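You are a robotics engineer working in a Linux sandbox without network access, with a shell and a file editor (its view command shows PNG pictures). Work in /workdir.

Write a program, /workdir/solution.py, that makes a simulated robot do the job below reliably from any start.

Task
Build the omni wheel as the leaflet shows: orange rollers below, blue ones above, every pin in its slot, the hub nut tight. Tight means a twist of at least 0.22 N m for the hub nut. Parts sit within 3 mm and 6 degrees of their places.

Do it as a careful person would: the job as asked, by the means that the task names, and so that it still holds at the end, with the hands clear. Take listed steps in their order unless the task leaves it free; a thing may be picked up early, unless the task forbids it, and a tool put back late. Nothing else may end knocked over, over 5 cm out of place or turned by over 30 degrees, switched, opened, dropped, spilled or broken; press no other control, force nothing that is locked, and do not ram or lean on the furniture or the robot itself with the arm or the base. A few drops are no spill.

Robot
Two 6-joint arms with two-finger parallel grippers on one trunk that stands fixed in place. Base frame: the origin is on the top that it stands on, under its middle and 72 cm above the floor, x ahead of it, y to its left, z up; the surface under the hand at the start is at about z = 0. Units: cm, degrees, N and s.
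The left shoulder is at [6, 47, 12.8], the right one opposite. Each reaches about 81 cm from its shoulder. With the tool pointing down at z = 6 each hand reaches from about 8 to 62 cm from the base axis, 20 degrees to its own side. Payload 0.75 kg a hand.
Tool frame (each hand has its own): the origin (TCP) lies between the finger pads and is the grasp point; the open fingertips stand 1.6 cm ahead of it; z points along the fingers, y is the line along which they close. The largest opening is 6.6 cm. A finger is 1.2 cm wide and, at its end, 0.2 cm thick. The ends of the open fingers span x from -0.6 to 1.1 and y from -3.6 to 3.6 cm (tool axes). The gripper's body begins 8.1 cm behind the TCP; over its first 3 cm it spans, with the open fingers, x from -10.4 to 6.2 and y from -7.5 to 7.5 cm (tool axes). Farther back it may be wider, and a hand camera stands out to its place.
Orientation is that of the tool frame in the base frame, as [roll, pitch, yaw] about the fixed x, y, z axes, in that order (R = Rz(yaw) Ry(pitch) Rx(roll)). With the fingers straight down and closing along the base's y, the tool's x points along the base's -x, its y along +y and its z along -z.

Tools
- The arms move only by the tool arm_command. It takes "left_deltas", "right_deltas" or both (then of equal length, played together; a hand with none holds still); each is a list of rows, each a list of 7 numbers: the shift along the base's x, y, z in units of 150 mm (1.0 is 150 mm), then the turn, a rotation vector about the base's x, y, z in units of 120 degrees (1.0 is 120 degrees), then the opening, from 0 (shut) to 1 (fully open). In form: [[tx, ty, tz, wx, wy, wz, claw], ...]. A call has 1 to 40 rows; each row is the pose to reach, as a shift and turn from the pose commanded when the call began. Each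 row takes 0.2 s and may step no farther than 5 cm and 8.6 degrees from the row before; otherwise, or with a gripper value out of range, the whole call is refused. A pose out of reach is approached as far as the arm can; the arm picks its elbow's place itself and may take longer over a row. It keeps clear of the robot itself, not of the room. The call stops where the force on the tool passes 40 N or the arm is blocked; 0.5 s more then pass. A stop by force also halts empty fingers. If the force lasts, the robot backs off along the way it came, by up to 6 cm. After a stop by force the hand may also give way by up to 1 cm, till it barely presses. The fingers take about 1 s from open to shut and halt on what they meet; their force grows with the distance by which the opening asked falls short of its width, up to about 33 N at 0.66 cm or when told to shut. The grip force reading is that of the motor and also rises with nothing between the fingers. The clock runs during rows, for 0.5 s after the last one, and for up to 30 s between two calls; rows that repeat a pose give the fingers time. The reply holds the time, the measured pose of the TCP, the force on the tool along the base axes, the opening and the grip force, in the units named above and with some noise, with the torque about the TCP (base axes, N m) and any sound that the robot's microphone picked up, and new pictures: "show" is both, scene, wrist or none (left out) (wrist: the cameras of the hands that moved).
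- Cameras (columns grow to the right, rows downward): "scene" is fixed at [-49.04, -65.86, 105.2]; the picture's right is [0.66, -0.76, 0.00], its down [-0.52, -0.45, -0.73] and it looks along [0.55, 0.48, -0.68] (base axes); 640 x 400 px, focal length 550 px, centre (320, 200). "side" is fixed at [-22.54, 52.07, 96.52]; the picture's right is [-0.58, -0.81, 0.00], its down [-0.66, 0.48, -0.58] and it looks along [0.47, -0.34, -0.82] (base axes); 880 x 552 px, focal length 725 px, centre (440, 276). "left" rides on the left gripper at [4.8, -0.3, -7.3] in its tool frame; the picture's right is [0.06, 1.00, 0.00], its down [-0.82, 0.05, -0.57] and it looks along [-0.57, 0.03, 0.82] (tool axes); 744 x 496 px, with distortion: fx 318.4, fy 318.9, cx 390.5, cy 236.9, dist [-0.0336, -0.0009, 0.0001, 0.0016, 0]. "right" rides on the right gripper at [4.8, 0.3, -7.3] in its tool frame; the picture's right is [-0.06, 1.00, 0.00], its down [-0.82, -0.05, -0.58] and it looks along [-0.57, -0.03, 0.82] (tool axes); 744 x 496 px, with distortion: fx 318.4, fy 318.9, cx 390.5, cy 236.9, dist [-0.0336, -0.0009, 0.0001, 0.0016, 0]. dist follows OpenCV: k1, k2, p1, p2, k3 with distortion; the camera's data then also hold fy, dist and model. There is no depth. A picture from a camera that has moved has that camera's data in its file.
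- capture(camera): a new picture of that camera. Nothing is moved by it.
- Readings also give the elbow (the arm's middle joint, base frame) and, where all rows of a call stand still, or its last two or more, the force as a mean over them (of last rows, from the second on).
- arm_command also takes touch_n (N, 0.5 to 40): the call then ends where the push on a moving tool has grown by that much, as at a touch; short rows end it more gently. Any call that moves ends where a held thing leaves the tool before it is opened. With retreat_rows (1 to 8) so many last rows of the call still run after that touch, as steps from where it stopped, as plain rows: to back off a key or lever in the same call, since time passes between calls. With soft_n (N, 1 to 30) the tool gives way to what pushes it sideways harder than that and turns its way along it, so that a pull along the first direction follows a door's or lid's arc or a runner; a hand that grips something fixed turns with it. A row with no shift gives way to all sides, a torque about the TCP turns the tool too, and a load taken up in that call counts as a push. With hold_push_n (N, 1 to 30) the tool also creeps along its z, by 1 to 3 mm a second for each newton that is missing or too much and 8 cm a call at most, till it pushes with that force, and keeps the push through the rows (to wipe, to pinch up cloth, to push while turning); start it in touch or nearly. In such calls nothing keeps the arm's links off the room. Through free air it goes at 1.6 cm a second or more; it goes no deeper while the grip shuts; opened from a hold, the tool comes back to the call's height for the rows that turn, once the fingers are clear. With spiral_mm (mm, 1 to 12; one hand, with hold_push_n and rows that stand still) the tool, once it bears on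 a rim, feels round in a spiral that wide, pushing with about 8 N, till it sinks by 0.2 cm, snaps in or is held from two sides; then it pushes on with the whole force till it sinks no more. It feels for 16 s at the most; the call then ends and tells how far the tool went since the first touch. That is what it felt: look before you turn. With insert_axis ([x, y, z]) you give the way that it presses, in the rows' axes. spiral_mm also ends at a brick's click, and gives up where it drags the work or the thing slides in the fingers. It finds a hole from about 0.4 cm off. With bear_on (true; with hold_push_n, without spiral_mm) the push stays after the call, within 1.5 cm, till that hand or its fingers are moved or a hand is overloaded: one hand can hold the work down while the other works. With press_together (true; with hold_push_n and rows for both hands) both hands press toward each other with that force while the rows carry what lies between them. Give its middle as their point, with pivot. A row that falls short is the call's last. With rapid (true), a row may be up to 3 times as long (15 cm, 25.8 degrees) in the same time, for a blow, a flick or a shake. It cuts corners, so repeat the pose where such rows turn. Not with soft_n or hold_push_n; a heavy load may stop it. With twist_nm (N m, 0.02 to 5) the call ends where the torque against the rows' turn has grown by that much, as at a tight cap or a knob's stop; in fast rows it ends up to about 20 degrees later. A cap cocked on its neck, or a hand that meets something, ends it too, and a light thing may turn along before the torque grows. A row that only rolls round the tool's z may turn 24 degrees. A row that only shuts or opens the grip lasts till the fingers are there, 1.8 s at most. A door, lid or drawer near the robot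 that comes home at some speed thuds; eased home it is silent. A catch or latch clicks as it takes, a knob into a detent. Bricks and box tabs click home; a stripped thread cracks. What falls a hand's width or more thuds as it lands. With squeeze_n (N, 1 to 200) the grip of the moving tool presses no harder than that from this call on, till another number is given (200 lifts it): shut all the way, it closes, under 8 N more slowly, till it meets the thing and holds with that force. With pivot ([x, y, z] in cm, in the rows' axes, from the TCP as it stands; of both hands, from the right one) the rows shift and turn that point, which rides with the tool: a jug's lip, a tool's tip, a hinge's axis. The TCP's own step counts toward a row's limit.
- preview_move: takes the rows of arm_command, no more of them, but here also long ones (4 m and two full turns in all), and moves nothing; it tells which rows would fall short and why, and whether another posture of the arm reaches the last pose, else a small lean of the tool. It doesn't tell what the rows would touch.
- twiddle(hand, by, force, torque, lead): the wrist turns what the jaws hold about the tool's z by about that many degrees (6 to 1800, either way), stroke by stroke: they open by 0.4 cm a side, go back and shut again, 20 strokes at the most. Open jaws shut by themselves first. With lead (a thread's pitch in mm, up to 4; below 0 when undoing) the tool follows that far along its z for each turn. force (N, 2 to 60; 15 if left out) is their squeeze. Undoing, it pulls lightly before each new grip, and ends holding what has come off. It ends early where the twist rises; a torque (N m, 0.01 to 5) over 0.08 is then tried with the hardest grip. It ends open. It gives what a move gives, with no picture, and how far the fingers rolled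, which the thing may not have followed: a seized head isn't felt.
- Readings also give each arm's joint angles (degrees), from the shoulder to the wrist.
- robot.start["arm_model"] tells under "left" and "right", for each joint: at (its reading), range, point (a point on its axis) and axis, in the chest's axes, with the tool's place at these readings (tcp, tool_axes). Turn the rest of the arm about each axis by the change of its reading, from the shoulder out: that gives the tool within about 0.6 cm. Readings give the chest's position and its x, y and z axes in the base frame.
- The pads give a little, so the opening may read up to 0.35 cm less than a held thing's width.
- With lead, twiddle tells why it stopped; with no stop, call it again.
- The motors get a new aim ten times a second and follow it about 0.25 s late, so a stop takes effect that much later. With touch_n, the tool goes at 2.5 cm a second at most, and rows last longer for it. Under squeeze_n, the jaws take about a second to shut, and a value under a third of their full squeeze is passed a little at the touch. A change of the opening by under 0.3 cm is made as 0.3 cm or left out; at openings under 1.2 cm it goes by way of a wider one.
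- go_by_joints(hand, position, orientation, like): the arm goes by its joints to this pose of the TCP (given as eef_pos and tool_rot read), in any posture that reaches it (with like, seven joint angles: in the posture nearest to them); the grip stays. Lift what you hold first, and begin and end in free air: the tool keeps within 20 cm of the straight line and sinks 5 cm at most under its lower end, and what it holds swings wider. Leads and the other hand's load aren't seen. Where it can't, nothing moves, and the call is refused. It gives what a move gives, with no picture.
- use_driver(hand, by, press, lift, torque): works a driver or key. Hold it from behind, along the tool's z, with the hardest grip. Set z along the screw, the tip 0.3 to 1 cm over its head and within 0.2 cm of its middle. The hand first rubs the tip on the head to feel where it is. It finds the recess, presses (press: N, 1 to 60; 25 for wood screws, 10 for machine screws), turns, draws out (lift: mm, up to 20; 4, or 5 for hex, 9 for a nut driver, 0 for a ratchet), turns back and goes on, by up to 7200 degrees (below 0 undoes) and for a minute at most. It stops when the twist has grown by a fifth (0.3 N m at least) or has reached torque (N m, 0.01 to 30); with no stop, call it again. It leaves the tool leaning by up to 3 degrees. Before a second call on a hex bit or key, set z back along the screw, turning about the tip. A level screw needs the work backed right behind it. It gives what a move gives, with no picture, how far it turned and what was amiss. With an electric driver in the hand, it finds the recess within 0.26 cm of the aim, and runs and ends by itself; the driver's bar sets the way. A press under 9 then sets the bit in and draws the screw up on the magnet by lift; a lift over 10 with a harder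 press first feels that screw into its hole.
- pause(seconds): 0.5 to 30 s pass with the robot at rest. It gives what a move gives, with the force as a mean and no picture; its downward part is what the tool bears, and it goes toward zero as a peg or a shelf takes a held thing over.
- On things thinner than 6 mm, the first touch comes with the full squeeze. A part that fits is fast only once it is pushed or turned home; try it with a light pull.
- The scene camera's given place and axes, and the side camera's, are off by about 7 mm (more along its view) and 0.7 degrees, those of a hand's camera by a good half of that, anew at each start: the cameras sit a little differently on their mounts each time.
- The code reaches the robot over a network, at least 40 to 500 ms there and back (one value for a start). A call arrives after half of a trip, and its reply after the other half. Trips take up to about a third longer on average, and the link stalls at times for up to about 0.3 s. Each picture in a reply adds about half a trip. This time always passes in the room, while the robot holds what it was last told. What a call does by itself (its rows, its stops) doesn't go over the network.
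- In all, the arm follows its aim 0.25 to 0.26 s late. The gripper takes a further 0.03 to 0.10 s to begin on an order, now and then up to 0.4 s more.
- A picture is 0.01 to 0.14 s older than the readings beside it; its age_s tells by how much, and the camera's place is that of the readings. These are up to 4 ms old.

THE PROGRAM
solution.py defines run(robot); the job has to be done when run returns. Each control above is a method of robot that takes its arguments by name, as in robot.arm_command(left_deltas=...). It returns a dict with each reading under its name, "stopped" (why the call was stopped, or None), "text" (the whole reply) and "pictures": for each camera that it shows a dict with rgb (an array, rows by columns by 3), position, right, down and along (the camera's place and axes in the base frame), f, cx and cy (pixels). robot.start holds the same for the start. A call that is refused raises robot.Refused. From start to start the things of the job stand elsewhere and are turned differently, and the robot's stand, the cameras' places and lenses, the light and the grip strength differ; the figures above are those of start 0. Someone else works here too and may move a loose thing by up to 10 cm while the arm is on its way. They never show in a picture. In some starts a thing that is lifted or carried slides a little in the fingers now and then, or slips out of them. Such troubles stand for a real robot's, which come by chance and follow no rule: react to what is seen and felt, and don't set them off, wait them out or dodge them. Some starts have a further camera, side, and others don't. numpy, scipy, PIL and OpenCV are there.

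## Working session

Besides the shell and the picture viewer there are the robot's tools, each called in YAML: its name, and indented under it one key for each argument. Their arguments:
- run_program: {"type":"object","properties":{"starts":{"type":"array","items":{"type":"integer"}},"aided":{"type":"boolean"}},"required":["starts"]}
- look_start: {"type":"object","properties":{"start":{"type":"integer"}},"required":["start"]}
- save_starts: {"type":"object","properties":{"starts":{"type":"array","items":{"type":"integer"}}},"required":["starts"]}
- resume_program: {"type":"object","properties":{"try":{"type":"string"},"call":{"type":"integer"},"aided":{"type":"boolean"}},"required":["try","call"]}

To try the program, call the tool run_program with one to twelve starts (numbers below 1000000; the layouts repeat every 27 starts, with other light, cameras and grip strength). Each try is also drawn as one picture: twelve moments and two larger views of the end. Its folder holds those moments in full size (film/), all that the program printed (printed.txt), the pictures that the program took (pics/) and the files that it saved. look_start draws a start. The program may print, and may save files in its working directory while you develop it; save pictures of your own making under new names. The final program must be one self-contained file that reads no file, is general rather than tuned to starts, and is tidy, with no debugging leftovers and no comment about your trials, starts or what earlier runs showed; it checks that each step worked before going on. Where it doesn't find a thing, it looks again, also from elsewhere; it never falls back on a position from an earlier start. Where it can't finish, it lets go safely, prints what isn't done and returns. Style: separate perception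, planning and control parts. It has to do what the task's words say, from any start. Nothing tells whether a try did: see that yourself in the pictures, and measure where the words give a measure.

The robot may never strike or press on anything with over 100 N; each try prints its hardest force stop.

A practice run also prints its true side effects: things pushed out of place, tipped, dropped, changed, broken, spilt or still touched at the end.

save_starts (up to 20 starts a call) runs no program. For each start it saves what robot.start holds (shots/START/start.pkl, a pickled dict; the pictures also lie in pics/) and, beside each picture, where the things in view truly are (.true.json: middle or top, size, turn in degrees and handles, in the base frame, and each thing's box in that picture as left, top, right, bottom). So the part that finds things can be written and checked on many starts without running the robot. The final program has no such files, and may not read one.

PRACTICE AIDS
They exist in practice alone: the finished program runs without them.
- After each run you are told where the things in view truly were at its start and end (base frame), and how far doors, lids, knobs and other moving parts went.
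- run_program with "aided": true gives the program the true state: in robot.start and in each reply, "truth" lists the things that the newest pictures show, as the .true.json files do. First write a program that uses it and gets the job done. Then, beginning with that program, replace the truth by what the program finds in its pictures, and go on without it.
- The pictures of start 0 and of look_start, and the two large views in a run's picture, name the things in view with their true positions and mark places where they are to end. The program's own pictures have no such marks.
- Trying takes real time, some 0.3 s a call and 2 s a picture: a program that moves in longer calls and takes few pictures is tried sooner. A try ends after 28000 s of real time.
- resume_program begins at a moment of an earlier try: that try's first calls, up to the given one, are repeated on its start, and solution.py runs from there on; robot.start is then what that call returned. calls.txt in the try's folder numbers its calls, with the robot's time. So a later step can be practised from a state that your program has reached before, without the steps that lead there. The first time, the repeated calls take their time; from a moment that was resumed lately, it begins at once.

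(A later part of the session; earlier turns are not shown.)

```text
===========================================================================================================================================================================================================================================================================================================================================================================================================================================================================================================================================================================================================================================================================================================================================================================================================================================================================================================================================================================================================================================================================================================================================================================================================================================================================================================================================================================================================================================================================================================================================================================================================================================================================================================================================================================================================================================================================================================================================================================================================================================================================================================================================================================================================================================================================================================================================================================================================================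========================================================================================================================================================================

start 51: the program ran to its end; ended at 810 s after 406 calls; force stops 0; side effects: none; picture: runs/024_start51/film.png
truly, at the start (base frame, cm): wheel hub middle [40.2, 14.3, 4.0], turned -89.0 degrees; middle plate middle [23.9, 53.1, 2.2], turned 135.0 degrees; cover plate middle [23.7, -37.3, 1.1], turned -133.0 degrees; roller middle [23.4, 4.3, 1.3], turned 94.0 degrees; roller middle [27.1, 12.1, 1.3], turned 156.0 degrees; roller middle [15.8, 26.7, 1.1], turned 126.0 degrees; roller middle [17.5, 17.4, 1.1], turned -175.0 degrees; roller middle [48.3, 33.5, 1.1], turned 178.0 degrees; roller middle [20.0, 38.0, 1.1], turned 157.0 degrees; roller middle [36.9, 4.1, 1.3], turned -118.0 degrees; roller middle [24.4, 18.3, 1.3], turned 93.0 degrees; roller middle [17.0, 11.6, 1.1], turned -46.0 degrees; roller middle [52.3, -21.8, 1.1], turned 81.0 degrees; roller middle [15.8, -3.8, 1.1], turned 148.0 degrees; roller middle [46.7, 2.0, 1.1], turned -47.0 degrees; hub nut middle [43.8, -24.0, 0.8], turned -107.0 degrees
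truly, at the end (base frame, cm): wheel hub middle [40.4, 14.5, 4.0], turned -111.0 degrees; middle plate middle [40.5, 14.6, 3.9], turned 129.0 degrees; cover plate middle [40.5, 14.5, 5.3], turned -171.0 degrees; roller middle [43.7, 10.5, 1.5], turned 39.0 degrees; roller middle [42.2, 19.3, 1.5], turned 159.0 degrees; roller middle [38.7, 9.7, 1.5], turned 159.0 degrees; roller middle [35.4, 13.7, 1.5], turned 99.0 degrees; roller middle [37.1, 18.5, 1.5], turned -141.0 degrees; roller middle [45.5, 15.4, 1.5], turned -81.0 degrees; roller middle [39.6, 19.6, 4.0], turned -170.0 degrees; roller middle [35.6, 16.3, 4.0], turned 70.0 degrees; roller middle [44.4, 17.8, 4.0], turned -51.0 degrees; roller middle [36.5, 11.3, 4.0], turned 129.0 degrees; roller middle [45.3, 12.8, 4.0], turned 69.0 degrees; roller middle [41.3, 9.5, 4.0], turned 9.0 degrees; hub nut middle [40.4, 14.5, 7.2], turned -113.0 degrees
=================================================================================================================================================================================================================================================================================================================================================================================================================================================================================================================================================================================================================================================================================================================================================================================================================================================================================================================================================================================================================================================================================================================================================================================================================================================================================================================================================================================================================================================================================================================================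==================================================================================================================================================================================================================================================================================================================================================================================================================================================================================================================================================================================================================================================================================================================================================================================================================================================================================================================================================================================================================================================================

start 38: the program ran to its end; ended at 814 s after 392 calls; force stops 0; side effects: none; picture: runs/024_start38/film.png
truly, at the start (base frame, cm): wheel hub middle [31.2, 0.2, 4.0], turned 91.0 degrees; middle plate middle [34.2, 36.5, 2.2], turned -75.0 degrees; cover plate middle [33.2, -50.9, 1.1], turned 35.0 degrees; roller middle [44.8, -1.6, 1.1], turned -40.0 degrees; roller middle [10.1, 6.1, 1.1], turned 160.0 degrees; roller middle [46.0, 11.3, 1.1], turned -164.0 degrees; roller middle [30.3, 23.9, 1.5], turned 10.0 degrees; roller middle [41.0, 22.4, 1.1], turned 86.0 degrees; roller middle [16.3, -3.6, 1.1], turned -74.0 degrees; roller middle [11.8, -14.8, 1.1], turned 5.0 degrees; roller middle [18.1, 8.5, 1.1], turned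 -158.0 degrees; roller middle [45.9, -23.0, 1.1], turned 45.0 degrees; roller middle [27.1, -10.0, 1.3], turned -131.0 degrees; roller middle [46.5, -15.9, 1.2], turned 46.0 degrees; roller middle [54.0, -44.8, 1.1], turned 96.0 degrees; hub nut middle [61.7, -33.6, 0.8], turned 128.0 degrees
truly, at the end (base frame, cm): wheel hub middle [31.4, 0.3, 4.0], turned 76.0 degrees; middle plate middle [31.4, 0.3, 3.9], turned -104.0 degrees; cover plate middle [31.4, 0.4, 5.3], turned 16.0 degrees; roller middle [35.1, -3.3, 1.5], turned -134.0 degrees; roller middle [27.6, 3.9, 1.5], turned -134.0 degrees; roller middle [36.4, 1.8, 1.5], turned -74.0 degrees; roller middle [32.6, 5.4, 1.5], turned -14.0 degrees; roller middle [26.4, -1.1, 1.5], turned 106.0 degrees; roller middle [30.1, -4.7, 1.5], turned -14.0 degrees; roller middle [27.8, -3.4, 4.0], turned -44.0 degrees; roller middle [35.0, 4.1, 4.0], turned 136.0 degrees; roller middle [29.9, 5.3, 4.0], turned 16.0 degrees; roller middle [32.9, -4.6, 4.0], turned -164.0 degrees; roller middle [36.4, -0.9, 4.0], turned 76.0 degrees; roller middle [26.3, 1.6, 4.0], turned 76.0 degrees; hub nut middle [31.4, 0.3, 7.2], turned 100.0 degrees
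================================================================================================================================================================================================================================================================================================================================================================================================================================================================================================================================================================================================================================================================================================================================================================================================================================================================================================================================================================================================================================================================================================================================================================================================================================================================================================================================================================================================================================================================================================================================================================================================================================================================================================================================================================================================================================================================================================================================================================================================================================================================================================================================================================================================================================================================================================================================================================================================================================================================================================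===================================================================================================
```

```bash
cd /workdir && dev/brief.sh 024 | cut -c1-900; for d in runs/024_*; do echo $d; grep -h "SETBACK\|SHIFT\|Done\|Not done" $d/printed.txt | cut -c1-140; done
```

```text
024_start17  <[31 91] scene {'hub': 1, 'mid': 1, 'cov': 1, 'ora': 6, 'blu': 6, 'rac': 4, >  | 31:ora[14, -14]r c1 hd+ | 47:ora[46, -10]r c2 ~hd+ | 64:ora[45, 30]l c2 hd+ | 81:ora[9, 8]r c4 hd+ | 100:ora[47, -3]r c4 hhd+ | 123:ora[43, 15]l c17 relay  | 134:ora[17, 3]r c1 hd+ | 150:mid[24, 29]l c7 ++++++hgg+ | 169:blu[18, -4]r c1 hd+ | 185:blu[17, -22]r c1 hd+ | 204:blu[10, -22]r c1 hd+ | 219:blu[45, -22]r c2 hd+ | 235:blu[11, -29]r c3 hd+ | 253:blu[37, -22]r c16 relay  | 264:blu[17, 6]r c2 hd+ | 280:cov[36, -52]r c0 ++++++hgg+ | 299:hub[46, -35]r c3 hg+t+tt+tt+tt+tt+tttttttT0.08+tttttttT0.08+tT0.43+ <Done: wheel is built and its nut is tight.>  <real 2026> 
024_start20  <[31 84] scene {'hub': 1, 'mid': 1, 'cov': 1, 'ora': 6, 'blu': 6, 'rac': 4, >  | 31:ora[34, 41]l c1 hd+ | 46:ora[48, 48]l c2 hd+ | 62:ora[47, 33]l c2 hd+ | 78:ora[13, 26]l c2 hd+ | 95:ora[39, 21]l c6 hd+ | 110:ora[13, 34]l c13 hd+ | 126:mid[30, 52]l c0 ++++++hgg+ | 144:blu[12, 10]l c1 hd+ | 159:blu[46, 8]l c2 hd+ | 174:blu[39, -35]r c2 hd+ | 191:blu[46, -13]r c2 hd+ | 207:blu[48, -6]r c4 hd+ | 224:blu[12, 4]l c4 hd+ | 241:cov[20, -29]r c6 ++++++hgg+ | 263:hub[57, -18]r c16 relay  | 274:hub[17, 0]l c3 hg+t+tt+tt+tt+tt+tttttttT0.06+tttttttT0.05+tT0.58+ <Done: wheel is built and its nut is tight.>  <real 1802> 
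024_start22  <[31 87] scene {'hub': 1, 'mid': 1, 'cov': 1, 'ora': 6, 'blu': 6, 'rac': 4, >  | 31:ora[27, 20]l c1 hd+ | 46:ora[46, 40]l c1 hd+ | 63:ora[44, 24]l c1 hd+ | 79:ora[14, 3]r c2 hd+ | 96:ora[45, 14]l c2 hd+ | 113:ora[7, 24]l c2 ~hd+ | 130:mid[26, 51]l c1 ++++++hgg+ | 149:blu[14, -5]l c1 hd+ | 166:blu[51, -35]r c1 hd+ | 185:blu[14, 16]l c2 hd+ | 201:blu[29, -21]r c2 hd+ | 217:blu[47, 7]l c2 hd+ | 238:blu[36, -14]r c19 relay  | 249:blu[17, -3]l c3 hd+ | 266:cov[21, -33]r c5 ++++++~hgg+ | 287:hub[54, -22]r c12 relay  | 299:hub[17, -3]l c3 hg+tt+tt+tt+tt+tt+tttttttT0.1+tttttttT0.04+tT0.47 <[400 910] #164 refind cover sup 0.72 n 419 moved [ 0.02 0.03 0. 0.24 -0.15 > + <Done: wheel is built and its nut is tight.>  <real 2016> 
024_start25  <[31 78] scene {'hub': 1, 'mid': 1, 'cov': 1, 'ora': 6, 'blu': 6, 'rac': 4, >  | 31:ora[17, 14]l c2 hd+ | 46:ora[50, 42]l c2 hd+ | 61:ora[20, 29]l c2 hd+ | 77:ora[46, 33]l c2 hd+ | 93:ora[33, 39]l c6 hhd+ | 111:ora[11, 31]l c11 hd+ | 126:mid[23, 56]l c1 ++++++hgg+ | 146:blu[46, 25]l c1 hd+ | 161:blu[54, -24]r c2 hd+ | 180:blu[9, 13]l c1 hd+ | 197:blu[17, 4]l c2 hd+ | 213:blu[45, 12]l c3 hd+ | 229:blu[44, 0]r c5 hd+ | 247:cov[36, -38]r c11 ++++++hgg+ | 265:hub[19, -9]l c5 hg+t+tt+tt+tt+tt+tttttttT0.09+tttttttT0.05+tT0.46+ <Done: wheel is built and its nut is tight.>  <real 1763> 
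024_start26  <[31 80] scene {'hub': 1, 'mid': 1, 'cov': 1, 'ora': 6, 'blu': 6, 'rac': 4, >  | 31:ora[17, 16]l c1 hd+ | 47:ora[16, 1]r c2 hd+ | 64:ora[51, 28]l c2 hhd+ | 85:ora[46, 11]l c3 hhd+ | 109:ora[34, 28]l c9 hd+ | 127:ora[16, 35]l c20 relay  | 138:ora[20, -3]r c1 hd+ | 157:mid[38, 41]l c2 ++++++hhgg+ | 182:blu[45, -47]r c1 hd+ | 200:blu[25, 2]l c1 hd+ | 218:blu[38, -31]r c2 hd+ | 238:blu[48, -26]r c2 hd+ | 253:blu[55, -36]r c4 hd+ | 271:blu[48, -13]r c5 hhd+ | 293:cov[28, -37]r c1 ++++++hgg+ | 316:hub[44, -36]r c4 hg+t+tt+tt+tt+tt+tt+tttttttT0.05+tT0.22T0.3T0.29tT0.46 <[413 853] #169 refind cover sup 0.82 n 492 moved [ 0.03 0.15 0.04 -0.01 0.4> + <Done: wheel is built and its nut is tight.>  <real 1898> 
024_start38 ssss <[39 126] scene {'hub': 1, 'mid': 1, 'cov': 1, 'ora': 6, 'blu': 6, 'rac': 4,>  | 39:ora[41, 22]l c1 hd+ | 55:ora[16, -4]r c1 hd+ | 71:ora[46, 11]l c2 hd+ | 88:ora[45, -2]r c2 hd+ | 106:ora[10, 6]l c10 hd+ | 124:ora[30, 24]l c19 relay  | 135:ora[17, -6]l c3 hd+ | 150:mid[34, 36]l c0 ++++++hgg+ | 169:blu[27, -10]r c1 hd+ | 185:blu[53, -45]r c2 hd+ | 200:blu[18, 8]l c2 hd+ | 216:blu[12, -15]r c2 hd+ | 234:blu[46, -23]r c4 hd+ | 250:blu[46, -16]r c7 hd+ | 266:cov[33, -51]r c0 ++++++hgg+ | 284:hub[61, -33]r c3 hg+t+tt+tt+tt+tt+tttttttT0.06+tttttttT0.06+tttT0.23T0.07tT0.36T0.48 <[391 809] #162 refind cover sup 0.66 n 431 moved [ 0.11 0.02 0.01 0.08 0.08> + <Done: wheel is built and its nut is tight.>  <real 1870> 
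024_start40 s <[33 115] scene {'hub': 1, 'mid': 1, 'cov': 1, 'ora': 6, 'blu': 6, 'rac': 4,>  | 33:ora[42, -6]r c1 hd+ | 50:ora[12, -17]r c1 hd+ | 65:ora[16, -8]r c2 hd+ | 80:ora[49, 16]l c2 hd+ | 100:ora[46, 3]l c4 hd+ | 116:ora[11, 2]r c7 hd+ | 132:mid[15, 25]l c11 ++++++hgg+ | 151:blu[19, -24]r c1 hd+ | 169:blu[46, -36]r c2 hd+ | 185:blu[39, -55]r c1 hd+ | 202:blu[8, -24]r c2 hd+ | 220:blu[38, -26]r c18 relay  | 231:blu[17, 0]r c1 hd+ | 249:blu[26, -34]r c6 hd+ | 265:cov[25, -52]r c2 ++++++hhgggg+ | 289:hub[46, -15]r c3 hg+t+tt+tt+tt+tt+tttttttT0.1+tttttttT0.44 <[378 847] #165 refind cover sup 0.75 n 476 moved [ 0.05 0.04 0.03 0.1 0.47 > + <Done: wheel is built and its nut is tight.>  <real 1914> 
024_start41  <[31 90] scene {'hub': 1, 'mid': 1, 'cov': 1, 'ora': 6, 'blu': 6, 'rac': 4, >  | 31:ora[16, -3]r c1 hd+ | 49:ora[34, 6]l c2 hd+ | 67:ora[50, 23]l c2 hd+ | 83:ora[44, -11]r c2 hd+ | 100:ora[47, 9]l c4 hd+ | 119:ora[7, 8]r c10 hd+ | 138:mid[26, 38]l c4 ++++++ <[143 378] !middle plate moved> s | 146:mid[36, 40]l c3 ++++++hgg+ | 165:blu[50, -49]r c1 hd+ | 184:blu[8, -15]r c2 hd+ | 203:blu[47, -22]r c2 hd+ | 221:blu[47, -4]r c4 hd+ | 237:blu[48, -31]r c4 hd+ | 257:blu[40, -20]r B25 relay  | 268:blu[20, 9]l c2 hhhd+ | 296:cov[29, -46]r c0 ++++++hgg+ | 318:hub[62, -38]r c3 hg+t+tt+tt+tt+tt+tttttttT0.03+tttttttT0.22T0.11 <[414 998] #173 refind cover sup 0.78 n 330 moved [ -0.13 -0.09 -0.03 -0.03 > +tT0.4T0.42 <[423 1017] #176 refind cover sup 0.79 n 442 moved [ -0.12 0.03 0.03 -0.17 0> + <Done: wheel is built and its nut is tight.>  <real 2168> 
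024_start50  <[31 90] scene {'hub': 1, 'mid': 1, 'cov': 1, 'ora': 6, 'blu': 6, 'rac': 4, >  | 31:ora[43, 6]l c1 hd+ | 46:ora[46, 26]l c1 hd+ | 62:ora[15, 16]l c1 hd+ | 78:ora[45, 17]l c2 hd+ | 94:ora[45, -7]r c2 hd+ | 111:ora[47, -1]r c5 hd+ | 129:mid[25, 40]l c1 ++++++hgg+ | 149:blu[18, -20]r c1 hd+ | 165:blu[11, -18]r c1 hd+ | 180:blu[45, -27]r c2 hd+ | 196:blu[13, -3]l c3 hd+ | 213:blu[32, -9]r c4 hd+ | 230:blu[17, -35]r c9 hd+ | 247:cov[33, -45]r c0 ++++++hgg+ | 268:hub[57, -25]r B19 relay  | 279:hub[14, -3]l c3 hg+t+tt+tt+tt+tt+tttttttT0.11+tttttttT0.1+tT0.44+ <Done: wheel is built and its nut is tight.>  <real 2063> 
024_start51  <[31 81] scene {'hub': 1, 'mid': 1, 'cov': 1, 'ora': 6, 'blu': 6, 'rac': 4, >  | 31:ora[23, 4]l c2 hd+ | 49:ora[27, 12]l c1 hd+ | 66:ora[17, 17]l c1 hd+ | 82:ora[15, 27]l c2 hd+ | 97:ora[47, 33]l c3 hd+ | 113:ora[19, 38]l c9 hd+ | 130:mid[23, 53]l c2 ++++++hgg+ | 149:blu[24, 18]l c1 hdhd+ | 172:blu[16, 12]l c1 hd+ | 187:blu[15, -4]l c2 hd+ | 203:blu[36, 4]l c2 hd+ | 220:blu[46, 2]l c5 hd+ | 241:blu[52, -22]r c12 ~hd+ | 261:cov[23, -37]r c10 relay  | 272:cov[14, 6]l c0 ++++++hgg+ | 293:hub[43, -24]r c12 relay  | 305:hub[29, 3]l c3 hg+t+tt+tt+tt+tt+tttttttT0.04+tttttttT0.06+tT0.3T0.5 <[405 806] #165 refind cover sup 0.72 n 463 moved [ 0.11 0.05 0.02 0.16 0.46> + <Done: wheel is built and its nut is tight.>  <real 1883> 
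runs/024_start17
Done: the wheel is built and its nut is tight.
runs/024_start20
Done: the wheel is built and its nut is tight.
runs/024_start22
Done: the wheel is built and its nut is tight.
runs/024_start25
Done: the wheel is built and its nut is tight.
runs/024_start26
Done: the wheel is built and its nut is tight.
runs/024_start38
Done: the wheel is built and its nut is tight.
runs/024_start40
Done: the wheel is built and its nut is tight.
runs/024_start41
[143 378] SETBACK the middle plate isn't where it was
Done: the wheel is built and its nut is tight.
runs/024_start50
Done: the wheel is built and its nut is tight.
runs/024_start51
Done: the wheel is built and its nut is tight.
```

run_program:
  starts: [108000,135001,162002,189003,216004,243005,270006,297007,324008,351009,378010,405012]

```text
start 108000: the program ran to its end; ended at 795 s after 389 calls; force stops 0; side effects: none; picture: runs/025_start108000/film.png
truly, at the start (base frame, cm): wheel hub middle [30.4, 8.0, 4.0], turned -170.0 degrees; middle plate middle [40.2, 53.3, 2.2], turned -69.0 degrees; cover plate middle [22.5, -36.1, 1.1], turned -20.0 degrees; roller middle [47.4, 4.0, 1.1], turned 135.0 degrees; roller middle [19.7, 20.3, 1.1], turned -154.0 degrees; roller middle [14.3, 8.4, 1.1], turned 82.0 degrees; roller middle [47.5, 14.0, 1.1], turned 16.0 degrees; roller middle [45.9, 26.7, 1.1], turned 135.0 degrees; roller middle [5.4, 31.8, 1.1], turned -58.0 degrees; roller middle [44.6, -2.6, 1.1], turned 38.0 degrees; roller middle [26.5, 18.9, 1.3], turned -10.0 degrees; roller middle [37.7, -5.9, 1.7], turned -95.0 degrees; roller middle [18.1, -9.5, 1.1], turned 6.0 degrees; roller middle [14.5, 0.9, 1.1], turned -55.0 degrees; roller middle [35.9,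 -23.5, 1.1], turned 162.0 degrees; hub nut middle [12.4, -16.0, 0.8], turned 50.0 degrees
truly, at the end (base frame, cm): wheel hub middle [30.5, 8.2, 4.0], turned -174.0 degrees; middle plate middle [30.5, 8.2, 3.9], turned -54.0 degrees; cover plate middle [30.6, 8.2, 5.3], turned -114.0 degrees; roller middle [25.4, 7.6, 1.5], turned 96.0 degrees; roller middle [35.6, 8.7, 1.5], turned -84.0 degrees; roller middle [33.6, 4.0, 1.5], turned 36.0 degrees; roller middle [28.5, 3.4, 1.5], turned -24.0 degrees; roller middle [32.6, 12.9, 1.5], turned 156.0 degrees; roller middle [27.5, 12.3, 1.5], turned -144.0 degrees; roller middle [25.8, 10.3, 4.0], turned 66.0 degrees; roller middle [34.7, 11.2, 4.0], turned -54.0 degrees; roller middle [31.1, 3.1, 4.0], turned -175.0 degrees; roller middle [35.2, 6.1, 4.0], turned 66.0 degrees; roller middle [30.0, 13.3, 4.0], turned 6.0 degrees; roller middle [26.4, 5.2, 4.0], turned 126.0 degrees; hub nut middle [30.5, 8.2, 7.2], turned 24.0 degrees
=================================================================================================================================================================================================================================================================================================================================================================================================================================================================================================================================================================================================================================================================================================================================================================================================================================================================================================================================================================================================================================================================================================================================================================================================================================================================================================================================================================================================================================================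==================================================================================================================================================================================================================================================================================================================================================================================================================================================================================================================================================================================================================================================================================================================================================================================================================================================================================================================================================================================================================================================================================================================================================

start 135001: the program ran to its end; ended at 919 s after 434 calls; force stops 0; side effects: none; picture: runs/025_start135001/film.png
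truly, at the start (base frame, cm): wheel hub middle [19.2, -1.3, 3.9], turned -13.0 degrees; middle plate middle [33.3, 43.3, 2.2], turned -171.0 degrees; cover plate middle [21.6, -41.4, 1.1], turned -91.0 degrees; roller middle [41.6, 12.7, 1.1], turned 108.0 degrees; roller middle [14.8, 11.7, 1.1], turned 43.0 degrees; roller middle [53.0, 14.6, 1.1], turned -138.0 degrees; roller middle [52.7, 29.6, 1.1], turned -11.0 degrees; roller middle [45.5, 4.1, 1.1], turned 7.0 degrees; roller middle [16.0, 19.5, 1.1], turned 35.0 degrees; roller middle [45.5, -13.6, 1.1], turned 149.0 degrees; roller middle [44.9, -6.3, 1.1], turned 164.0 degrees; roller middle [17.6, -22.1, 1.1], turned -149.0 degrees; roller middle [33.6, 8.2, 1.3], turned -24.0 degrees; roller middle [32.6, -3.0, 1.3], turned -92.0 degrees; roller middle [32.6, -36.2, 1.1], turned 116.0 degrees; hub nut middle [55.0, -40.1, 0.8], turned 4.0 degrees
truly, at the end (base frame, cm): wheel hub middle [18.7, -1.0, 3.9], turned -21.0 degrees; middle plate middle [18.7, -1.0, 3.8], turned 158.0 degrees; cover plate middle [18.6, -1.0, 5.3], turned -82.0 degrees; roller middle [13.9, 0.8, 1.3], turned -111.0 degrees; roller middle [19.5, -6.0, 1.4], turned 9.0 degrees; roller middle [23.5, -2.8, 1.5], turned -111.0 degrees; roller middle [14.7, -4.2, 1.3], turned -51.0 degrees; roller middle [22.7, 2.3, 1.5], turned -51.0 degrees; roller middle [17.9, 4.1, 1.4], turned 9.0 degrees; roller middle [15.5, 3.0, 3.9], turned 39.0 degrees; roller middle [13.5, -1.7, 3.9], turned 98.0 degrees; roller middle [21.9, -4.9, 4.0], turned -142.0 degrees; roller middle [20.5, 3.8, 4.0], turned -22.0 degrees; roller middle [23.7, -0.2, 4.1], turned -82.0 degrees; roller middle [16.7, -5.7, 3.9], turned 158.0 degrees; hub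 nut middle [18.6, -1.0, 7.1], turned -36.0 degrees
============================================================================================================================================================================================================================================================================================================================================================================================================================================================================================================================================================================================================================================================================================================================================================================================================================================================================================================================================================================================================================================================================================================================================================================================================================================================================================================================================================================================================================================================================================================================================================================================================================================================================================================================================================================================================================================================================================================================================================================================================================================================================================================================================================================================================================================================================================================================================================================================================================================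=======================================================================================================================================================

start 162002: the program ran to its end; ended at 880 s after 389 calls; force stops 0; side effects: none; picture: runs/025_start162002/film.png
truly, at the start (base frame, cm): wheel hub middle [32.5, -2.2, 4.0], turned 21.0 degrees; middle plate middle [35.7, 46.6, 2.2], turned -4.0 degrees; cover plate middle [25.9, -39.5, 1.1], turned -98.0 degrees; roller middle [45.0, 22.5, 1.1], turned -173.0 degrees; roller middle [6.3, 13.7, 1.1], turned 94.0 degrees; roller middle [46.3, -7.7, 1.1], turned 109.0 degrees; roller middle [39.8, 33.5, 1.1], turned -93.0 degrees; roller middle [10.9, 1.3, 1.1], turned -178.0 degrees; roller middle [46.0, 12.8, 1.1], turned -120.0 degrees; roller middle [45.7, -16.1, 1.1], turned -152.0 degrees; roller middle [13.1, -24.9, 1.1], turned 3.0 degrees; roller middle [46.1, -24.4, 1.1], turned 40.0 degrees; roller middle [47.2, 0.5, 1.1], turned -83.0 degrees; roller middle [12.1, -12.8, 1.1], turned 169.0 degrees; roller middle [16.8, -7.1, 1.1], turned 54.0 degrees; hub nut middle [49.4, -34.6, 0.8], turned -170.0 degrees
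truly, at the end (base frame, cm): wheel hub middle [32.3, -1.2, 4.0], turned -8.0 degrees; middle plate middle [32.3, -1.2, 3.9], turned -9.0 degrees; cover plate middle [32.4, -1.2, 5.3], turned -129.0 degrees; roller middle [27.2, -0.5, 1.5], turned -99.0 degrees; roller middle [37.4, -2.0, 1.5], turned 82.0 degrees; roller middle [34.2, -6.0, 1.5], turned 21.0 degrees; roller middle [35.5, 2.8, 1.5], turned -38.0 degrees; roller middle [29.1, -5.3, 1.5], turned 142.0 degrees; roller middle [36.3, -4.5, 4.0], turned -130.0 degrees; roller middle [27.6, -3.0, 4.0], turned -69.0 degrees; roller middle [33.2, 3.8, 4.0], turned -9.0 degrees; roller middle [37.1, 0.6, 4.0], turned -69.0 degrees; roller middle [31.6, -6.3, 4.0], turned 171.0 degrees; roller middle [28.4, 2.0, 4.0], turned 51.0 degrees; hub nut middle [32.3, -1.2, 7.2], turned 159.0 degrees; roller rest middle [31.9, 24.5, 1.0], turned -90.0 degrees
=================================================================================================================================================================================================================================================================================================================================================================================================================================================================================================================================================================================================================================================================================================================================================================================================================================================================================================================================================================================================================================================================================================================================================================================================================================================================================================================================================================================================================================================================================================================================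==================================================================================================================================================================================================================================================================================================================================================================================================================================================================================================================================================================================================================================================================================================================================================================================================================================================================================================================================================================================================================================================================

start 189003: the program ran to its end; ended at 888 s after 394 calls; force stops 0; side effects: none; picture: runs/025_start189003/film.png
truly, at the start (base frame, cm): wheel hub middle [16.7, 7.2, 4.0], turned -81.0 degrees; middle plate middle [41.6, 48.8, 2.2], turned 121.0 degrees; cover plate middle [28.2, -35.7, 1.1], turned -46.0 degrees; roller middle [41.5, 16.5, 1.1], turned -30.0 degrees; roller middle [40.5, 27.6, 1.1], turned -28.0 degrees; roller middle [41.7, -2.1, 1.1], turned -45.0 degrees; roller middle [32.2, 8.8, 1.3], turned 72.0 degrees; roller middle [11.0, 26.2, 1.1], turned 107.0 degrees; roller middle [11.9, 20.4, 1.1], turned 175.0 degrees; roller middle [41.9, 9.7, 1.1], turned 61.0 degrees; roller middle [4.4, -9.1, 1.1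], turned -38.0 degrees; roller middle [28.9, 1.0, 1.3], turned 115.0 degrees; roller middle [33.1, -19.5, 1.9], turned -74.0 degrees; roller middle [43.4, -21.5, 1.1], turned 164.0 degrees; roller middle [40.8, -13.5, 1.1], turned -151.0 degrees; hub nut middle [55.3, -31.1, 0.8], turned -44.0 degrees
truly, at the end (base frame, cm): wheel hub middle [17.0, 7.1, 4.0], turned -123.0 degrees; middle plate middle [17.0, 7.1, 3.9], turned 57.0 degrees; cover plate middle [17.0, 7.1, 5.3], turned -63.0 degrees; roller middle [19.8, 11.4, 1.5], turned -33.0 degrees; roller middle [19.4, 2.6, 1.5], turned -153.0 degrees; roller middle [14.7, 11.7, 1.5], turned -153.0 degrees; roller middle [22.1, 6.8, 1.5], turned 87.0 degrees; roller middle [11.9, 7.4, 1.5], turned 87.0 degrees; roller middle [14.3, 2.8, 1.5], turned 147.0 degrees; roller middle [17.2, 12.2, 4.0], turned -3.0 degrees; roller middle [12.4, 4.9, 4.0], turned -63.0 degrees; roller middle [21.6, 9.4, 4.0], turned 117.0 degrees; roller middle [12.7, 9.9, 4.0], turned -123.0 degrees; roller middle [16.7, 2.0, 4.0], turned 177.0 degrees; roller middle [21.3, 4.3, 4.0], turned -123.0 degrees; hub nut middle [17.0, 7.1, 7.2], turned -109.0 degrees
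================================================================================================================================================================================================================================================================================================================================================================================================================================================================================================================================================================================================================================================================================================================================================================================================================================================================================================================================================================================================================================================================================================================================================================================================================================================================================================================================================================================================================================================================================================================================================================================================================================================================================================================================================================================================================================================================================================================================================================================================================================================================================================================================================================================================================================================================================================================================================================================================================================================================================================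===================================================================================================

start 216004: the program ran to its end; ended at 1063 s after 429 calls; force stops 0; side effects: none; picture: runs/025_start216004/film.png
truly, at the start (base frame, cm): wheel hub middle [19.2, -1.7, 3.9], turned -103.0 degrees; middle plate middle [34.6, 46.7, 2.2], turned 20.0 degrees; cover plate middle [30.3, -46.9, 1.1], turned 8.0 degrees; roller middle [46.5, 4.2, 1.1], turned -164.0 degrees; roller middle [32.6, 1.7, 1.3], turned 130.0 degrees; roller middle [43.9, 23.4, 1.1], turned 108.0 degrees; roller middle [15.5, 16.6, 1.1], turned -68.0 degrees; roller middle [35.4, -6.3, 1.3], turned 63.0 degrees; roller middle [7.0, 13.7, 1.1], turned 126.0 degrees; roller middle [29.9, -34.1, 1.1], turned 24.0 degrees; roller middle [54.0, -29.5, 1.1], turned -106.0 degrees; roller middle [41.3, -4.2, 1.3], turned -3.0 degrees; roller middle [38.6, -25.1, 1.5], turned -173.0 degrees; roller middle [44.3, -17.6, 1.1], turned -124.0 degrees; roller middle [18.4, -27.8, 1.1], turned -40.0 degrees; hub nut middle [41.7, -36.2, 0.8], turned -1.0 degrees
truly, at the end (base frame, cm): wheel hub middle [18.1, -0.8, 3.9], turned -169.0 degrees; middle plate middle [18.1, -0.8, 3.8], turned -48.0 degrees; cover plate middle [18.1, -0.7, 5.3], turned -49.0 degrees; roller middle [19.8, 4.1, 1.4], turned -19.0 degrees; roller middle [16.6, -5.7, 1.3], turned -18.0 degrees; roller middle [21.6, -4.6, 1.4], turned 41.0 degrees; roller middle [23.2, 0.2, 1.5], turned -79.0 degrees; roller middle [13.1, -1.8, 1.3], turned -78.0 degrees; roller middle [14.8, 3.1, 1.3], turned 41.0 degrees; roller middle [14.3, -4.2, 3.9], turned -48.0 degrees; roller middle [13.3,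 0.8, 3.9], turned -108.0 degrees; roller middle [22.0, 2.6, 4.0], turned -48.0 degrees; roller middle [17.1, 4.2, 3.9], turned 12.0 degrees; roller middle [19.2, -5.7, 4.0], turned -168.0 degrees; roller middle [23.0, -2.4, 4.1], turned -109.0 degrees; hub nut middle [18.1, -0.8, 7.1], turned -83.0 degrees
===========================================================================================================================================================================================================================================================================================================================================================================================================================================================================================================================================================================================================================================================================================================================================================================================================================================================================================================================================================================================================================================================================================================================================================================================================================================================================================================================================================================================================================================================================================================================================================================================================================================================================================================================================================================================================================================================================================================================================================================================================================================================================================================================================================================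========================================================================================================================================================================================================================================================================================================================================================================================================================

start 243005: the program ran to its end; ended at 910 s after 446 calls; force stops 0; side effects: none; picture: runs/025_start243005/film.png
truly, at the start (base frame, cm): wheel hub middle [31.9, 10.0, 4.0], turned -90.0 degrees; middle plate middle [39.3, 50.0, 2.2], turned 48.0 degrees; cover plate middle [13.2, -18.0, 1.1], turned 131.0 degrees; roller middle [26.9, 20.9, 1.2], turned -134.0 degrees; roller middle [17.3, 35.1, 1.1], turned -66.0 degrees; roller middle [6.7, 18.0, 1.1], turned 12.0 degrees; roller middle [15.2, 11.9, 1.1], turned 82.0 degrees; roller middle [24.9, 33.5, 1.3], turned -5.0 degrees; roller middle [45.2, -1.4, 1.1], turned 55.0 degrees; roller middle [46.4, -16.3, 1.1], turned 142.0 degrees; roller middle [44.8, 24.5, 1.1], turned -179.0 degrees; roller middle [52.2, -8.5, 1.1], turned 22.0 degrees; roller middle [18.3, 4.9, 1.1], turned -152.0 degrees; roller middle [51.1, -33.0, 1.1], turned -144.0 degrees; roller middle [40.9, -30.3, 1.1], turned -171.0 degrees; hub nut middle [37.7, -22.6, 0.8], turned 2.0 degrees
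truly, at the end (base frame, cm): wheel hub middle [35.0, 10.5, 4.0], turned -146.0 degrees; middle plate middle [35.1, 10.5, 3.9], turned -27.0 degrees; cover plate middle [35.1, 10.5, 5.3], turned 33.0 degrees; roller middle [34.8, 15.6, 1.5], turned -176.0 degrees; roller middle [39.3, 13.3, 1.5], turned -56.0 degrees; roller middle [39.6, 8.2, 1.5], turned -116.0 degrees; roller middle [30.5, 12.8, 1.5], turned 64.0 degrees; roller middle [35.4, 5.3, 1.5], turned 4.0 degrees; roller middle [30.8, 7.6, 1.5], turned -56.0 degrees; roller middle [30.0, 10.2, 4.0], turned 93.0 degrees; roller middle [37.4, 15.0, 4.0], turned 153.0 degrees; roller middle [37.9, 6.2, 4.0], turned -147.0 degrees; roller middle [40.2, 10.8, 4.0], turned 93.0 degrees; roller middle [32.8, 5.9, 4.0], turned 153.0 degrees; roller middle [32.3, 14.8, 4.0], turned -147.0 degrees; hub nut middle [35.0, 10.5, 7.2], turned -57.0 degrees
====================================================================================================================================================================================================================================================================================================================================================================================================================================================================================================================================================================================================================================================================================================================================================================================================================================================================================================================================================================================================================================================================================================================================================================================================================================================================================================================================================================================================================================================================================================================================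===============================================================================================================================================================================================================================================================================================================================================================================================================================================================================================================================================================================================================================================================================================================================================================================================================================================================================================================================================================================================================================================================

start 270006: the program ran to its end; ended at 1055 s after 420 calls; force stops 0; side effects: none; picture: runs/025_start270006/film.png
truly, at the start (base frame, cm): wheel hub middle [30.5, 9.3, 4.0], turned -89.0 degrees; middle plate middle [35.1, 55.6, 2.2], turned 161.0 degrees; cover plate middle [19.5, -28.1, 1.1], turned 54.0 degrees; roller middle [13.8, 18.5, 1.1], turned -72.0 degrees; roller middle [50.4, 30.4, 1.1], turned 127.0 degrees; roller middle [32.4, 44.8, 1.1], turned 174.0 degrees; roller middle [16.4, 30.2, 1.1], turned 19.0 degrees; roller middle [18.7, 40.7, 1.1], turned 51.0 degrees; roller middle [37.5, 34.5, 1.7], turned -90.0 degrees; roller middle [44.9, -13.7, 1.1], turned -125.0 degrees; roller middle [59.9, -26.7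, 1.1], turned -19.0 degrees; roller middle [44.6, -33.8, 1.1], turned 105.0 degrees; roller middle [17.7, 9.7, 1.1], turned 43.0 degrees; roller middle [43.8, 8.4, 1.1], turned -86.0 degrees; roller middle [47.3, -23.9, 1.1], turned -150.0 degrees; hub nut middle [45.9, -5.7, 0.8], turned 32.0 degrees
truly, at the end (base frame, cm): wheel hub middle [30.5, 9.4, 4.0], turned -131.0 degrees; middle plate middle [30.5, 9.4, 3.9], turned 109.0 degrees; cover plate middle [30.5, 9.4, 5.3], turned -131.0 degrees; roller middle [25.4, 10.3, 1.5], turned -101.0 degrees; roller middle [27.1, 5.5, 1.5], turned -41.0 degrees; roller middle [28.7, 14.3, 1.5], turned -161.0 degrees; roller middle [35.6, 8.5, 1.5], turned -101.0 degrees; roller middle [32.2, 4.5, 1.5], turned -161.0 degrees; roller middle [33.8, 13.4, 1.5], turned 139.0 degrees; roller middle [26.5, 12.8, 4.0], turned -131.0 degrees; roller middle [25.6, 7.7, 4.0], turned -71.0 degrees; roller middle [29.6, 4.3, 4.0], turned -11.0 degrees; roller middle [35.4, 11.2, 4.0], turned -71.0 degrees; roller middle [31.4, 14.5, 4.0], turned 169.0 degrees; roller middle [34.4, 6.1, 4.0], turned -131.0 degrees; hub nut middle [30.5, 9.4, 7.2], turned -29.0 degrees
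================================================================================================================================================================================================================================================================================================================================================================================================================================================================================================================================================================================================================================================================================================================================================================================================================================================================================================================================================================================================================================================================================================================================================================================================================================================================================================================================================================================================================================================================================================================================================================================================================================================================================================================================================================================================================================================================================================================================================================================================================================================================================================================================================================================================================================================================================================================================================================================================================================================================================================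===================================================================================================

start 297007: the program ran to its end; ended at 950 s after 377 calls; force stops 0; side effects: none; picture: runs/025_start297007/film.png
truly, at the start (base frame, cm): wheel hub middle [25.8, 0.9, 4.0], turned 10.0 degrees; middle plate middle [35.6, 45.6, 2.2], turned 111.0 degrees; cover plate middle [28.0, -40.4, 1.1], turned 167.0 degrees; roller middle [39.9, 29.5, 1.1], turned 41.0 degrees; roller middle [5.1, 9.9, 1.1], turned 108.0 degrees; roller middle [22.5, 35.9, 1.1], turned -18.0 degrees; roller middle [28.4, 30.7, 1.3], turned -88.0 degrees; roller middle [7.0, 20.6, 1.1], turned -120.0 degrees; roller middle [40.2, 15.9, 1.1], turned 169.0 degrees; roller middle [11.7, -2.4, 1.1], turned 91.0 degrees; roller middle [5.8, -11.7, 1.1], turned -70.0 degrees; roller middle [40.0, 8.8, 1.1], turned 1.0 degrees; roller middle [41.1, -18.9, 1.1], turned 146.0 degrees; roller middle [30.0, -26.6, 1.5], turned 1.0 degrees; roller middle [40.5, -5.2, 1.1], turned -43.0 degrees; hub nut middle [43.5, -33.8, 0.8], turned -97.0 degrees
truly, at the end (base frame, cm): wheel hub middle [25.6, 1.0, 4.0], turned 5.0 degrees; middle plate middle [25.6, 1.0, 3.9], turned 124.0 degrees; cover plate middle [25.6, 1.1, 5.3], turned -176.0 degrees; roller middle [30.6, 1.4, 1.5], turned 95.0 degrees; roller middle [28.5, -3.2, 1.5], turned 35.0 degrees; roller middle [22.6, 5.2, 1.5], turned 34.0 degrees; roller middle [20.4, 0.6, 1.5], turned -85.0 degrees; roller middle [27.7, 5.6, 1.5], turned 155.0 degrees; roller middle [23.4, -3.6, 1.5], turned 155.0 degrees; roller middle [30.2, -1.2, 4.0], turned 64.0 degrees; roller middle [26.0, -4.1, 4.0], turned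 4.0 degrees; roller middle [29.8, 3.9, 4.0], turned -56.0 degrees; roller middle [21.3, -1.8, 4.0], turned 124.0 degrees; roller middle [25.2, 6.1, 4.0], turned 4.0 degrees; roller middle [20.9, 3.2, 4.0], turned -116.0 degrees; hub nut middle [25.6, 1.0, 7.2], turned -121.0 degrees
===================================================================================================================================================================================================================================================================================================================================================================================================================================================================================================================================================================================================================================================================================================================================================================================================================================================================================================================================================================================================================================================================================================================================================================================================================================================================================================================================================================================================================================================================================================================================================================================================================================================================================================================================================================================================================================================================================================================================================================================================================================================================================================================================================================================================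================================================================================================================================================================================================================================================================================================================================================================================================

start 324008: the program ran to its end; ended at 988 s after 397 calls; force stops 0; side effects: none; picture: runs/025_start324008/film.png
truly, at the start (base frame, cm): wheel hub middle [19.7, 2.3, 4.0], turned -95.0 degrees; middle plate middle [43.0, 46.9, 2.2], turned 49.0 degrees; cover plate middle [33.6, -35.2, 1.1], turned 175.0 degrees; roller middle [20.3, 40.3, 1.1], turned -135.0 degrees; roller middle [44.6, 22.4, 1.1], turned 166.0 degrees; roller middle [33.0, 6.0, 1.3], turned 148.0 degrees; roller middle [9.9, 23.1, 1.1], turned 136.0 degrees; roller middle [35.5, 0.5, 1.3], turned 170.0 degrees; roller middle [37.7, 12.7, 1.3], turned 159.0 degrees; roller middle [45.0, -11.3, 1.1], turned -163.0 degrees; roller middle [52.0, -23.2, 1.1], turned 29.0 degrees; roller middle [37.2, -11.6, 1.7], turned -92.0 degrees; roller middle [11.8, -26.0, 1.1], turned -84.0 degrees; roller middle [13.7, -11.5, 1.1], turned 112.0 degrees; roller middle [44.6, 14.7, 1.1], turned 33.0 degrees; hub nut middle [44.9, -19.3, 0.8], turned 25.0 degrees
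truly, at the end (base frame, cm): wheel hub middle [18.8, 3.2, 3.9], turned -167.0 degrees; middle plate middle [18.8, 3.2, 3.8], turned -48.0 degrees; cover plate middle [18.8, 3.2, 5.3], turned 132.0 degrees; roller middle [13.9, 2.1, 1.3], turned 103.0 degrees; roller middle [17.4, -1.7, 1.4], turned 163.0 degrees; roller middle [22.4, -0.5, 1.5], turned 43.0 degrees; roller middle [15.4, 7.0, 1.3], turned 43.0 degrees; roller middle [20.4, 8.1, 1.4], turned 163.0 degrees; roller middle [23.8, 4.4, 1.5], turned 103.0 degrees; roller middle [22.6, 6.7, 4.1], turned 132.0 degrees; roller middle [17.7, 8.3, 3.9], turned 13.0 degrees; roller middle [15.1, -0.2, 3.9], turned 132.0 degrees; roller middle [14.0, 4.9, 3.9], turned -108.0 degrees; roller middle [20.0, -1.7, 4.0], turned 12.0 degrees; roller middle [23.7, 1.7, 4.1], turned -108.0 degrees; hub nut middle [18.7, 3.2, 7.1], turned -49.0 degrees
===========================================================================================================================================================================================================================================================================================================================================================================================================================================================================================================================================================================================================================================================================================================================================================================================================================================================================================================================================================================================================================================================================================================================================================================================================================================================================================================================================================================================================================================================================================================================================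========================================================================================================================================================================================================================================================================================================================================================================================================================================================================================================================================================================================================================================================================================================================================================================================================================================================================================================================================================================================================================================================

start 351009: the program ran to its end; ended at 1011 s after 432 calls; force stops 0; side effects: none; picture: runs/025_start351009/film.png
truly, at the start (base frame, cm): wheel hub middle [18.7, 8.6, 3.9], turned -33.0 degrees; middle plate middle [27.9, 50.3, 2.2], turned -139.0 degrees; cover plate middle [15.2, -27.5, 1.1], turned -93.0 degrees; roller middle [46.9, 27.5, 1.1], turned -158.0 degrees; roller middle [30.8, 21.4, 1.4], turned 113.0 degrees; roller middle [39.5, 26.7, 1.6], turned 180.0 degrees; roller middle [43.7, 44.8, 1.1], turned 164.0 degrees; roller middle [8.6, 33.3, 1.1], turned -122.0 degrees; roller middle [34.0, 38.5, 1.1], turned 0.0 degrees; roller middle [46.2, 0.5, 1.1], turned -129.0 degrees; roller middle [27.5, -31.4, 1.1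], turned -162.0 degrees; roller middle [27.9, -25.5, 1.1], turned -2.0 degrees; roller middle [13.1, -6.8, 1.1], turned 62.0 degrees; roller middle [15.8, -16.0, 1.1], turned -179.0 degrees; roller middle [36.7, -22.3, 1.1], turned 87.0 degrees; hub nut middle [37.2, 3.1, 1.0], turned -140.0 degrees
truly, at the end (base frame, cm): wheel hub middle [19.2, 10.0, 3.9], turned -164.0 degrees; middle plate middle [19.2, 10.0, 3.8], turned 75.0 degrees; cover plate middle [19.2, 10.0, 5.3], turned 15.0 degrees; roller middle [22.9, 6.4, 1.5], turned 46.0 degrees; roller middle [14.4, 8.7, 1.3], turned -74.0 degrees; roller middle [20.6, 15.0, 1.4], turned 165.0 degrees; roller middle [24.2, 11.4, 1.5], turned 106.0 degrees; roller middle [18.0, 5.1, 1.4], turned 166.0 degrees; roller middle [15.6, 13.6, 1.3], turned -135.0 degrees; roller middle [24.2, 8.7, 4.1], turned 76.0 degrees; roller middle [14.2, 11.4, 3.9], turned 76.0 degrees; roller middle [17.9, 15.0, 3.9], turned -165.0 degrees; roller middle [20.6, 5.1, 4.0], turned 15.0 degrees; roller middle [22.8, 13.6, 4.1], turned 135.0 degrees; roller middle [15.6, 6.3, 3.9], turned -45.0 degrees; hub nut middle [19.2, 10.0, 7.1], turned 65.0 degrees
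================================================================================================================================================================================================================================================================================================================================================================================================================================================================================================================================================================================================================================================================================================================================================================================================================================================================================================================================================================================================================================================================================================================================================================================================================================================================================================================================================================================================================================================================================================================================================================================================================================================================================================================================================================================================================================================================================================================================================================================================================================================================================================================================================================================================================================================================================================================================================================================================================================================================================================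===================================================================================================

start 378010: the program ran to its end; ended at 848 s after 405 calls; force stops 0; side effects: none; picture: runs/025_start378010/film.png
truly, at the start (base frame, cm): wheel hub middle [33.3, 9.9, 4.0], turned 94.0 degrees; middle plate middle [27.9, 54.8, 2.2], turned 42.0 degrees; cover plate middle [22.9, -35.8, 1.1], turned 136.0 degrees; roller middle [19.2, -3.3, 1.1], turned 72.0 degrees; roller middle [45.2, 20.8, 1.1], turned 100.0 degrees; roller middle [11.9, 19.4, 1.1], turned 14.0 degrees; roller middle [19.5, 12.6, 1.1], turned 6.0 degrees; roller middle [13.9, 27.2, 1.1], turned 169.0 degrees; roller middle [28.9, 39.9, 1.1], turned -93.0 degrees; roller middle [46.9, -1.7, 1.1], turned 36.0 degrees; roller middle [18.2, 3.9, 1.1], turned -29.0 degrees; roller middle [16.1, -10.1, 1.1], turned -5.0 degrees; roller middle [45.7, 5.4, 1.1], turned -93.0 degrees; roller middle [28.1, -16.5, 1.5], turned -158.0 degrees; roller middle [46.8, 12.4, 1.1], turned -169.0 degrees; hub nut middle [48.8, -17.3, 0.8], turned -59.0 degrees
truly, at the end (base frame, cm): wheel hub middle [33.3, 10.1, 4.0], turned 85.0 degrees; middle plate middle [33.3, 10.2, 3.9], turned 25.0 degrees; cover plate middle [33.3, 10.2, 5.3], turned 25.0 degrees; roller middle [32.9, 5.0, 1.5], turned -5.0 degrees; roller middle [38.0, 12.3, 1.5], turned 115.0 degrees; roller middle [28.6, 8.0, 1.5], turned -66.0 degrees; roller middle [33.8, 15.3, 1.5], turned -5.0 degrees; roller middle [37.5, 7.2, 1.5], turned -125.0 degrees; roller middle [29.1, 13.1, 1.5], turned -125.0 degrees; roller middle [35.5, 5.5, 4.0], turned 24.0 degrees; roller middle [28.2, 10.6, 4.0],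 turned -95.0 degrees; roller middle [30.4, 5.9, 4.0], turned -35.0 degrees; roller middle [36.2, 14.4, 4.0], turned -35.0 degrees; roller middle [31.1, 14.9, 4.0], turned -155.0 degrees; roller middle [38.5, 9.7, 4.0], turned -95.0 degrees; hub nut middle [33.3, 10.1, 7.2], turned -92.0 degrees
=======================================================================================================================================================================================================================================================================================================================================================================================================================================================================================================================================================================================================================================================================================================================================================================================================================================================================================================================================================================================================================================================================================================================================================================================================================================================================================================================================================================================================================================================================================================================================================================================================================================================================================================================================================================================================================================================================================================================================================================================================================================================================================================================================================================================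============================================================================================================================================================================================================================================================================================================================================================================================================

start 405012: the program ran to its end; ended at 893 s after 394 calls; force stops 0; side effects: none; picture: runs/025_start405012/film.png
truly, at the start (base frame, cm): wheel hub middle [40.6, -4.1, 4.0], turned -5.0 degrees; middle plate middle [37.2, 44.4, 2.2], turned 97.0 degrees; cover plate middle [27.5, -44.2, 1.1], turned 4.0 degrees; roller middle [25.5, 7.9, 1.3], turned -113.0 degrees; roller middle [12.9, 21.1, 1.1], turned 53.0 degrees; roller middle [46.3, 9.6, 1.1], turned -110.0 degrees; roller middle [46.7, 32.4, 1.1], turned -59.0 degrees; roller middle [31.3, 7.4, 1.3], turned 112.0 degrees; roller middle [17.5, 13.3, 1.1], turned 162.0 degrees; roller middle [16.2, -3.5, 1.1], turned 113.0 degrees; roller middle [48.6, -31.2, 1.1], turned 50.0 degrees; roller middle [39.9, -40.6, 1.1], turned 39.0 degrees; roller middle [16.5, 6.8, 1.1], turned -125.0 degrees; roller middle [26.6, 0.4, 1.3], turned -106.0 degrees; roller middle [45.7, -23.3, 1.1], turned -74.0 degrees; hub nut middle [53.1, -24.0, 0.8], turned -39.0 degrees
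truly, at the end (base frame, cm): wheel hub middle [40.7, -4.2, 4.0], turned -9.0 degrees; middle plate middle [40.7, -4.2, 3.9], turned 51.0 degrees; cover plate middle [40.7, -4.2, 5.3], turned -9.0 degrees; roller middle [42.5, -9.0, 1.5], turned -159.0 degrees; roller middle [38.8, 0.6, 1.5], turned 21.0 degrees; roller middle [43.9, -0.2, 1.5], turned -39.0 degrees; roller middle [35.6, -3.4, 1.5], turned -99.0 degrees; roller middle [45.7, -5.0, 1.5], turned 81.0 degrees; roller middle [37.4, -8.2, 1.5], turned 141.0 degrees; roller middle [41.4, 0.9, 4.0], turned 171.0 degrees; roller middle [39.9, -9.2, 4.0], turned -9.0 degrees; roller middle [36.7, -1.0, 4.0], turned 51.0 degrees; roller middle [45.4, -2.3, 4.0], turned -69.0 degrees; roller middle [44.6, -7.4, 4.0], turned -129.0 degrees; roller middle [35.9, -6.0, 4.0], turned -69.0 degrees; hub nut middle [40.7, -4.2, 7.2], turned 12.0 degrees
======================================================================================================================================================================================================================================================================================================================================================================================================================================================================================================================================================================================================================================================================================================================================================================================================================================================================================================================================================================================================================================================================================================================================================================================================================================================================================================================================================================================================================================================================================================================================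=============================================================================================================================================================================================================================================================================================================================================================================================================================================================================================================================================================================================================================================================================================================================================================================================================================================================================================================================================================================================================================================================
```

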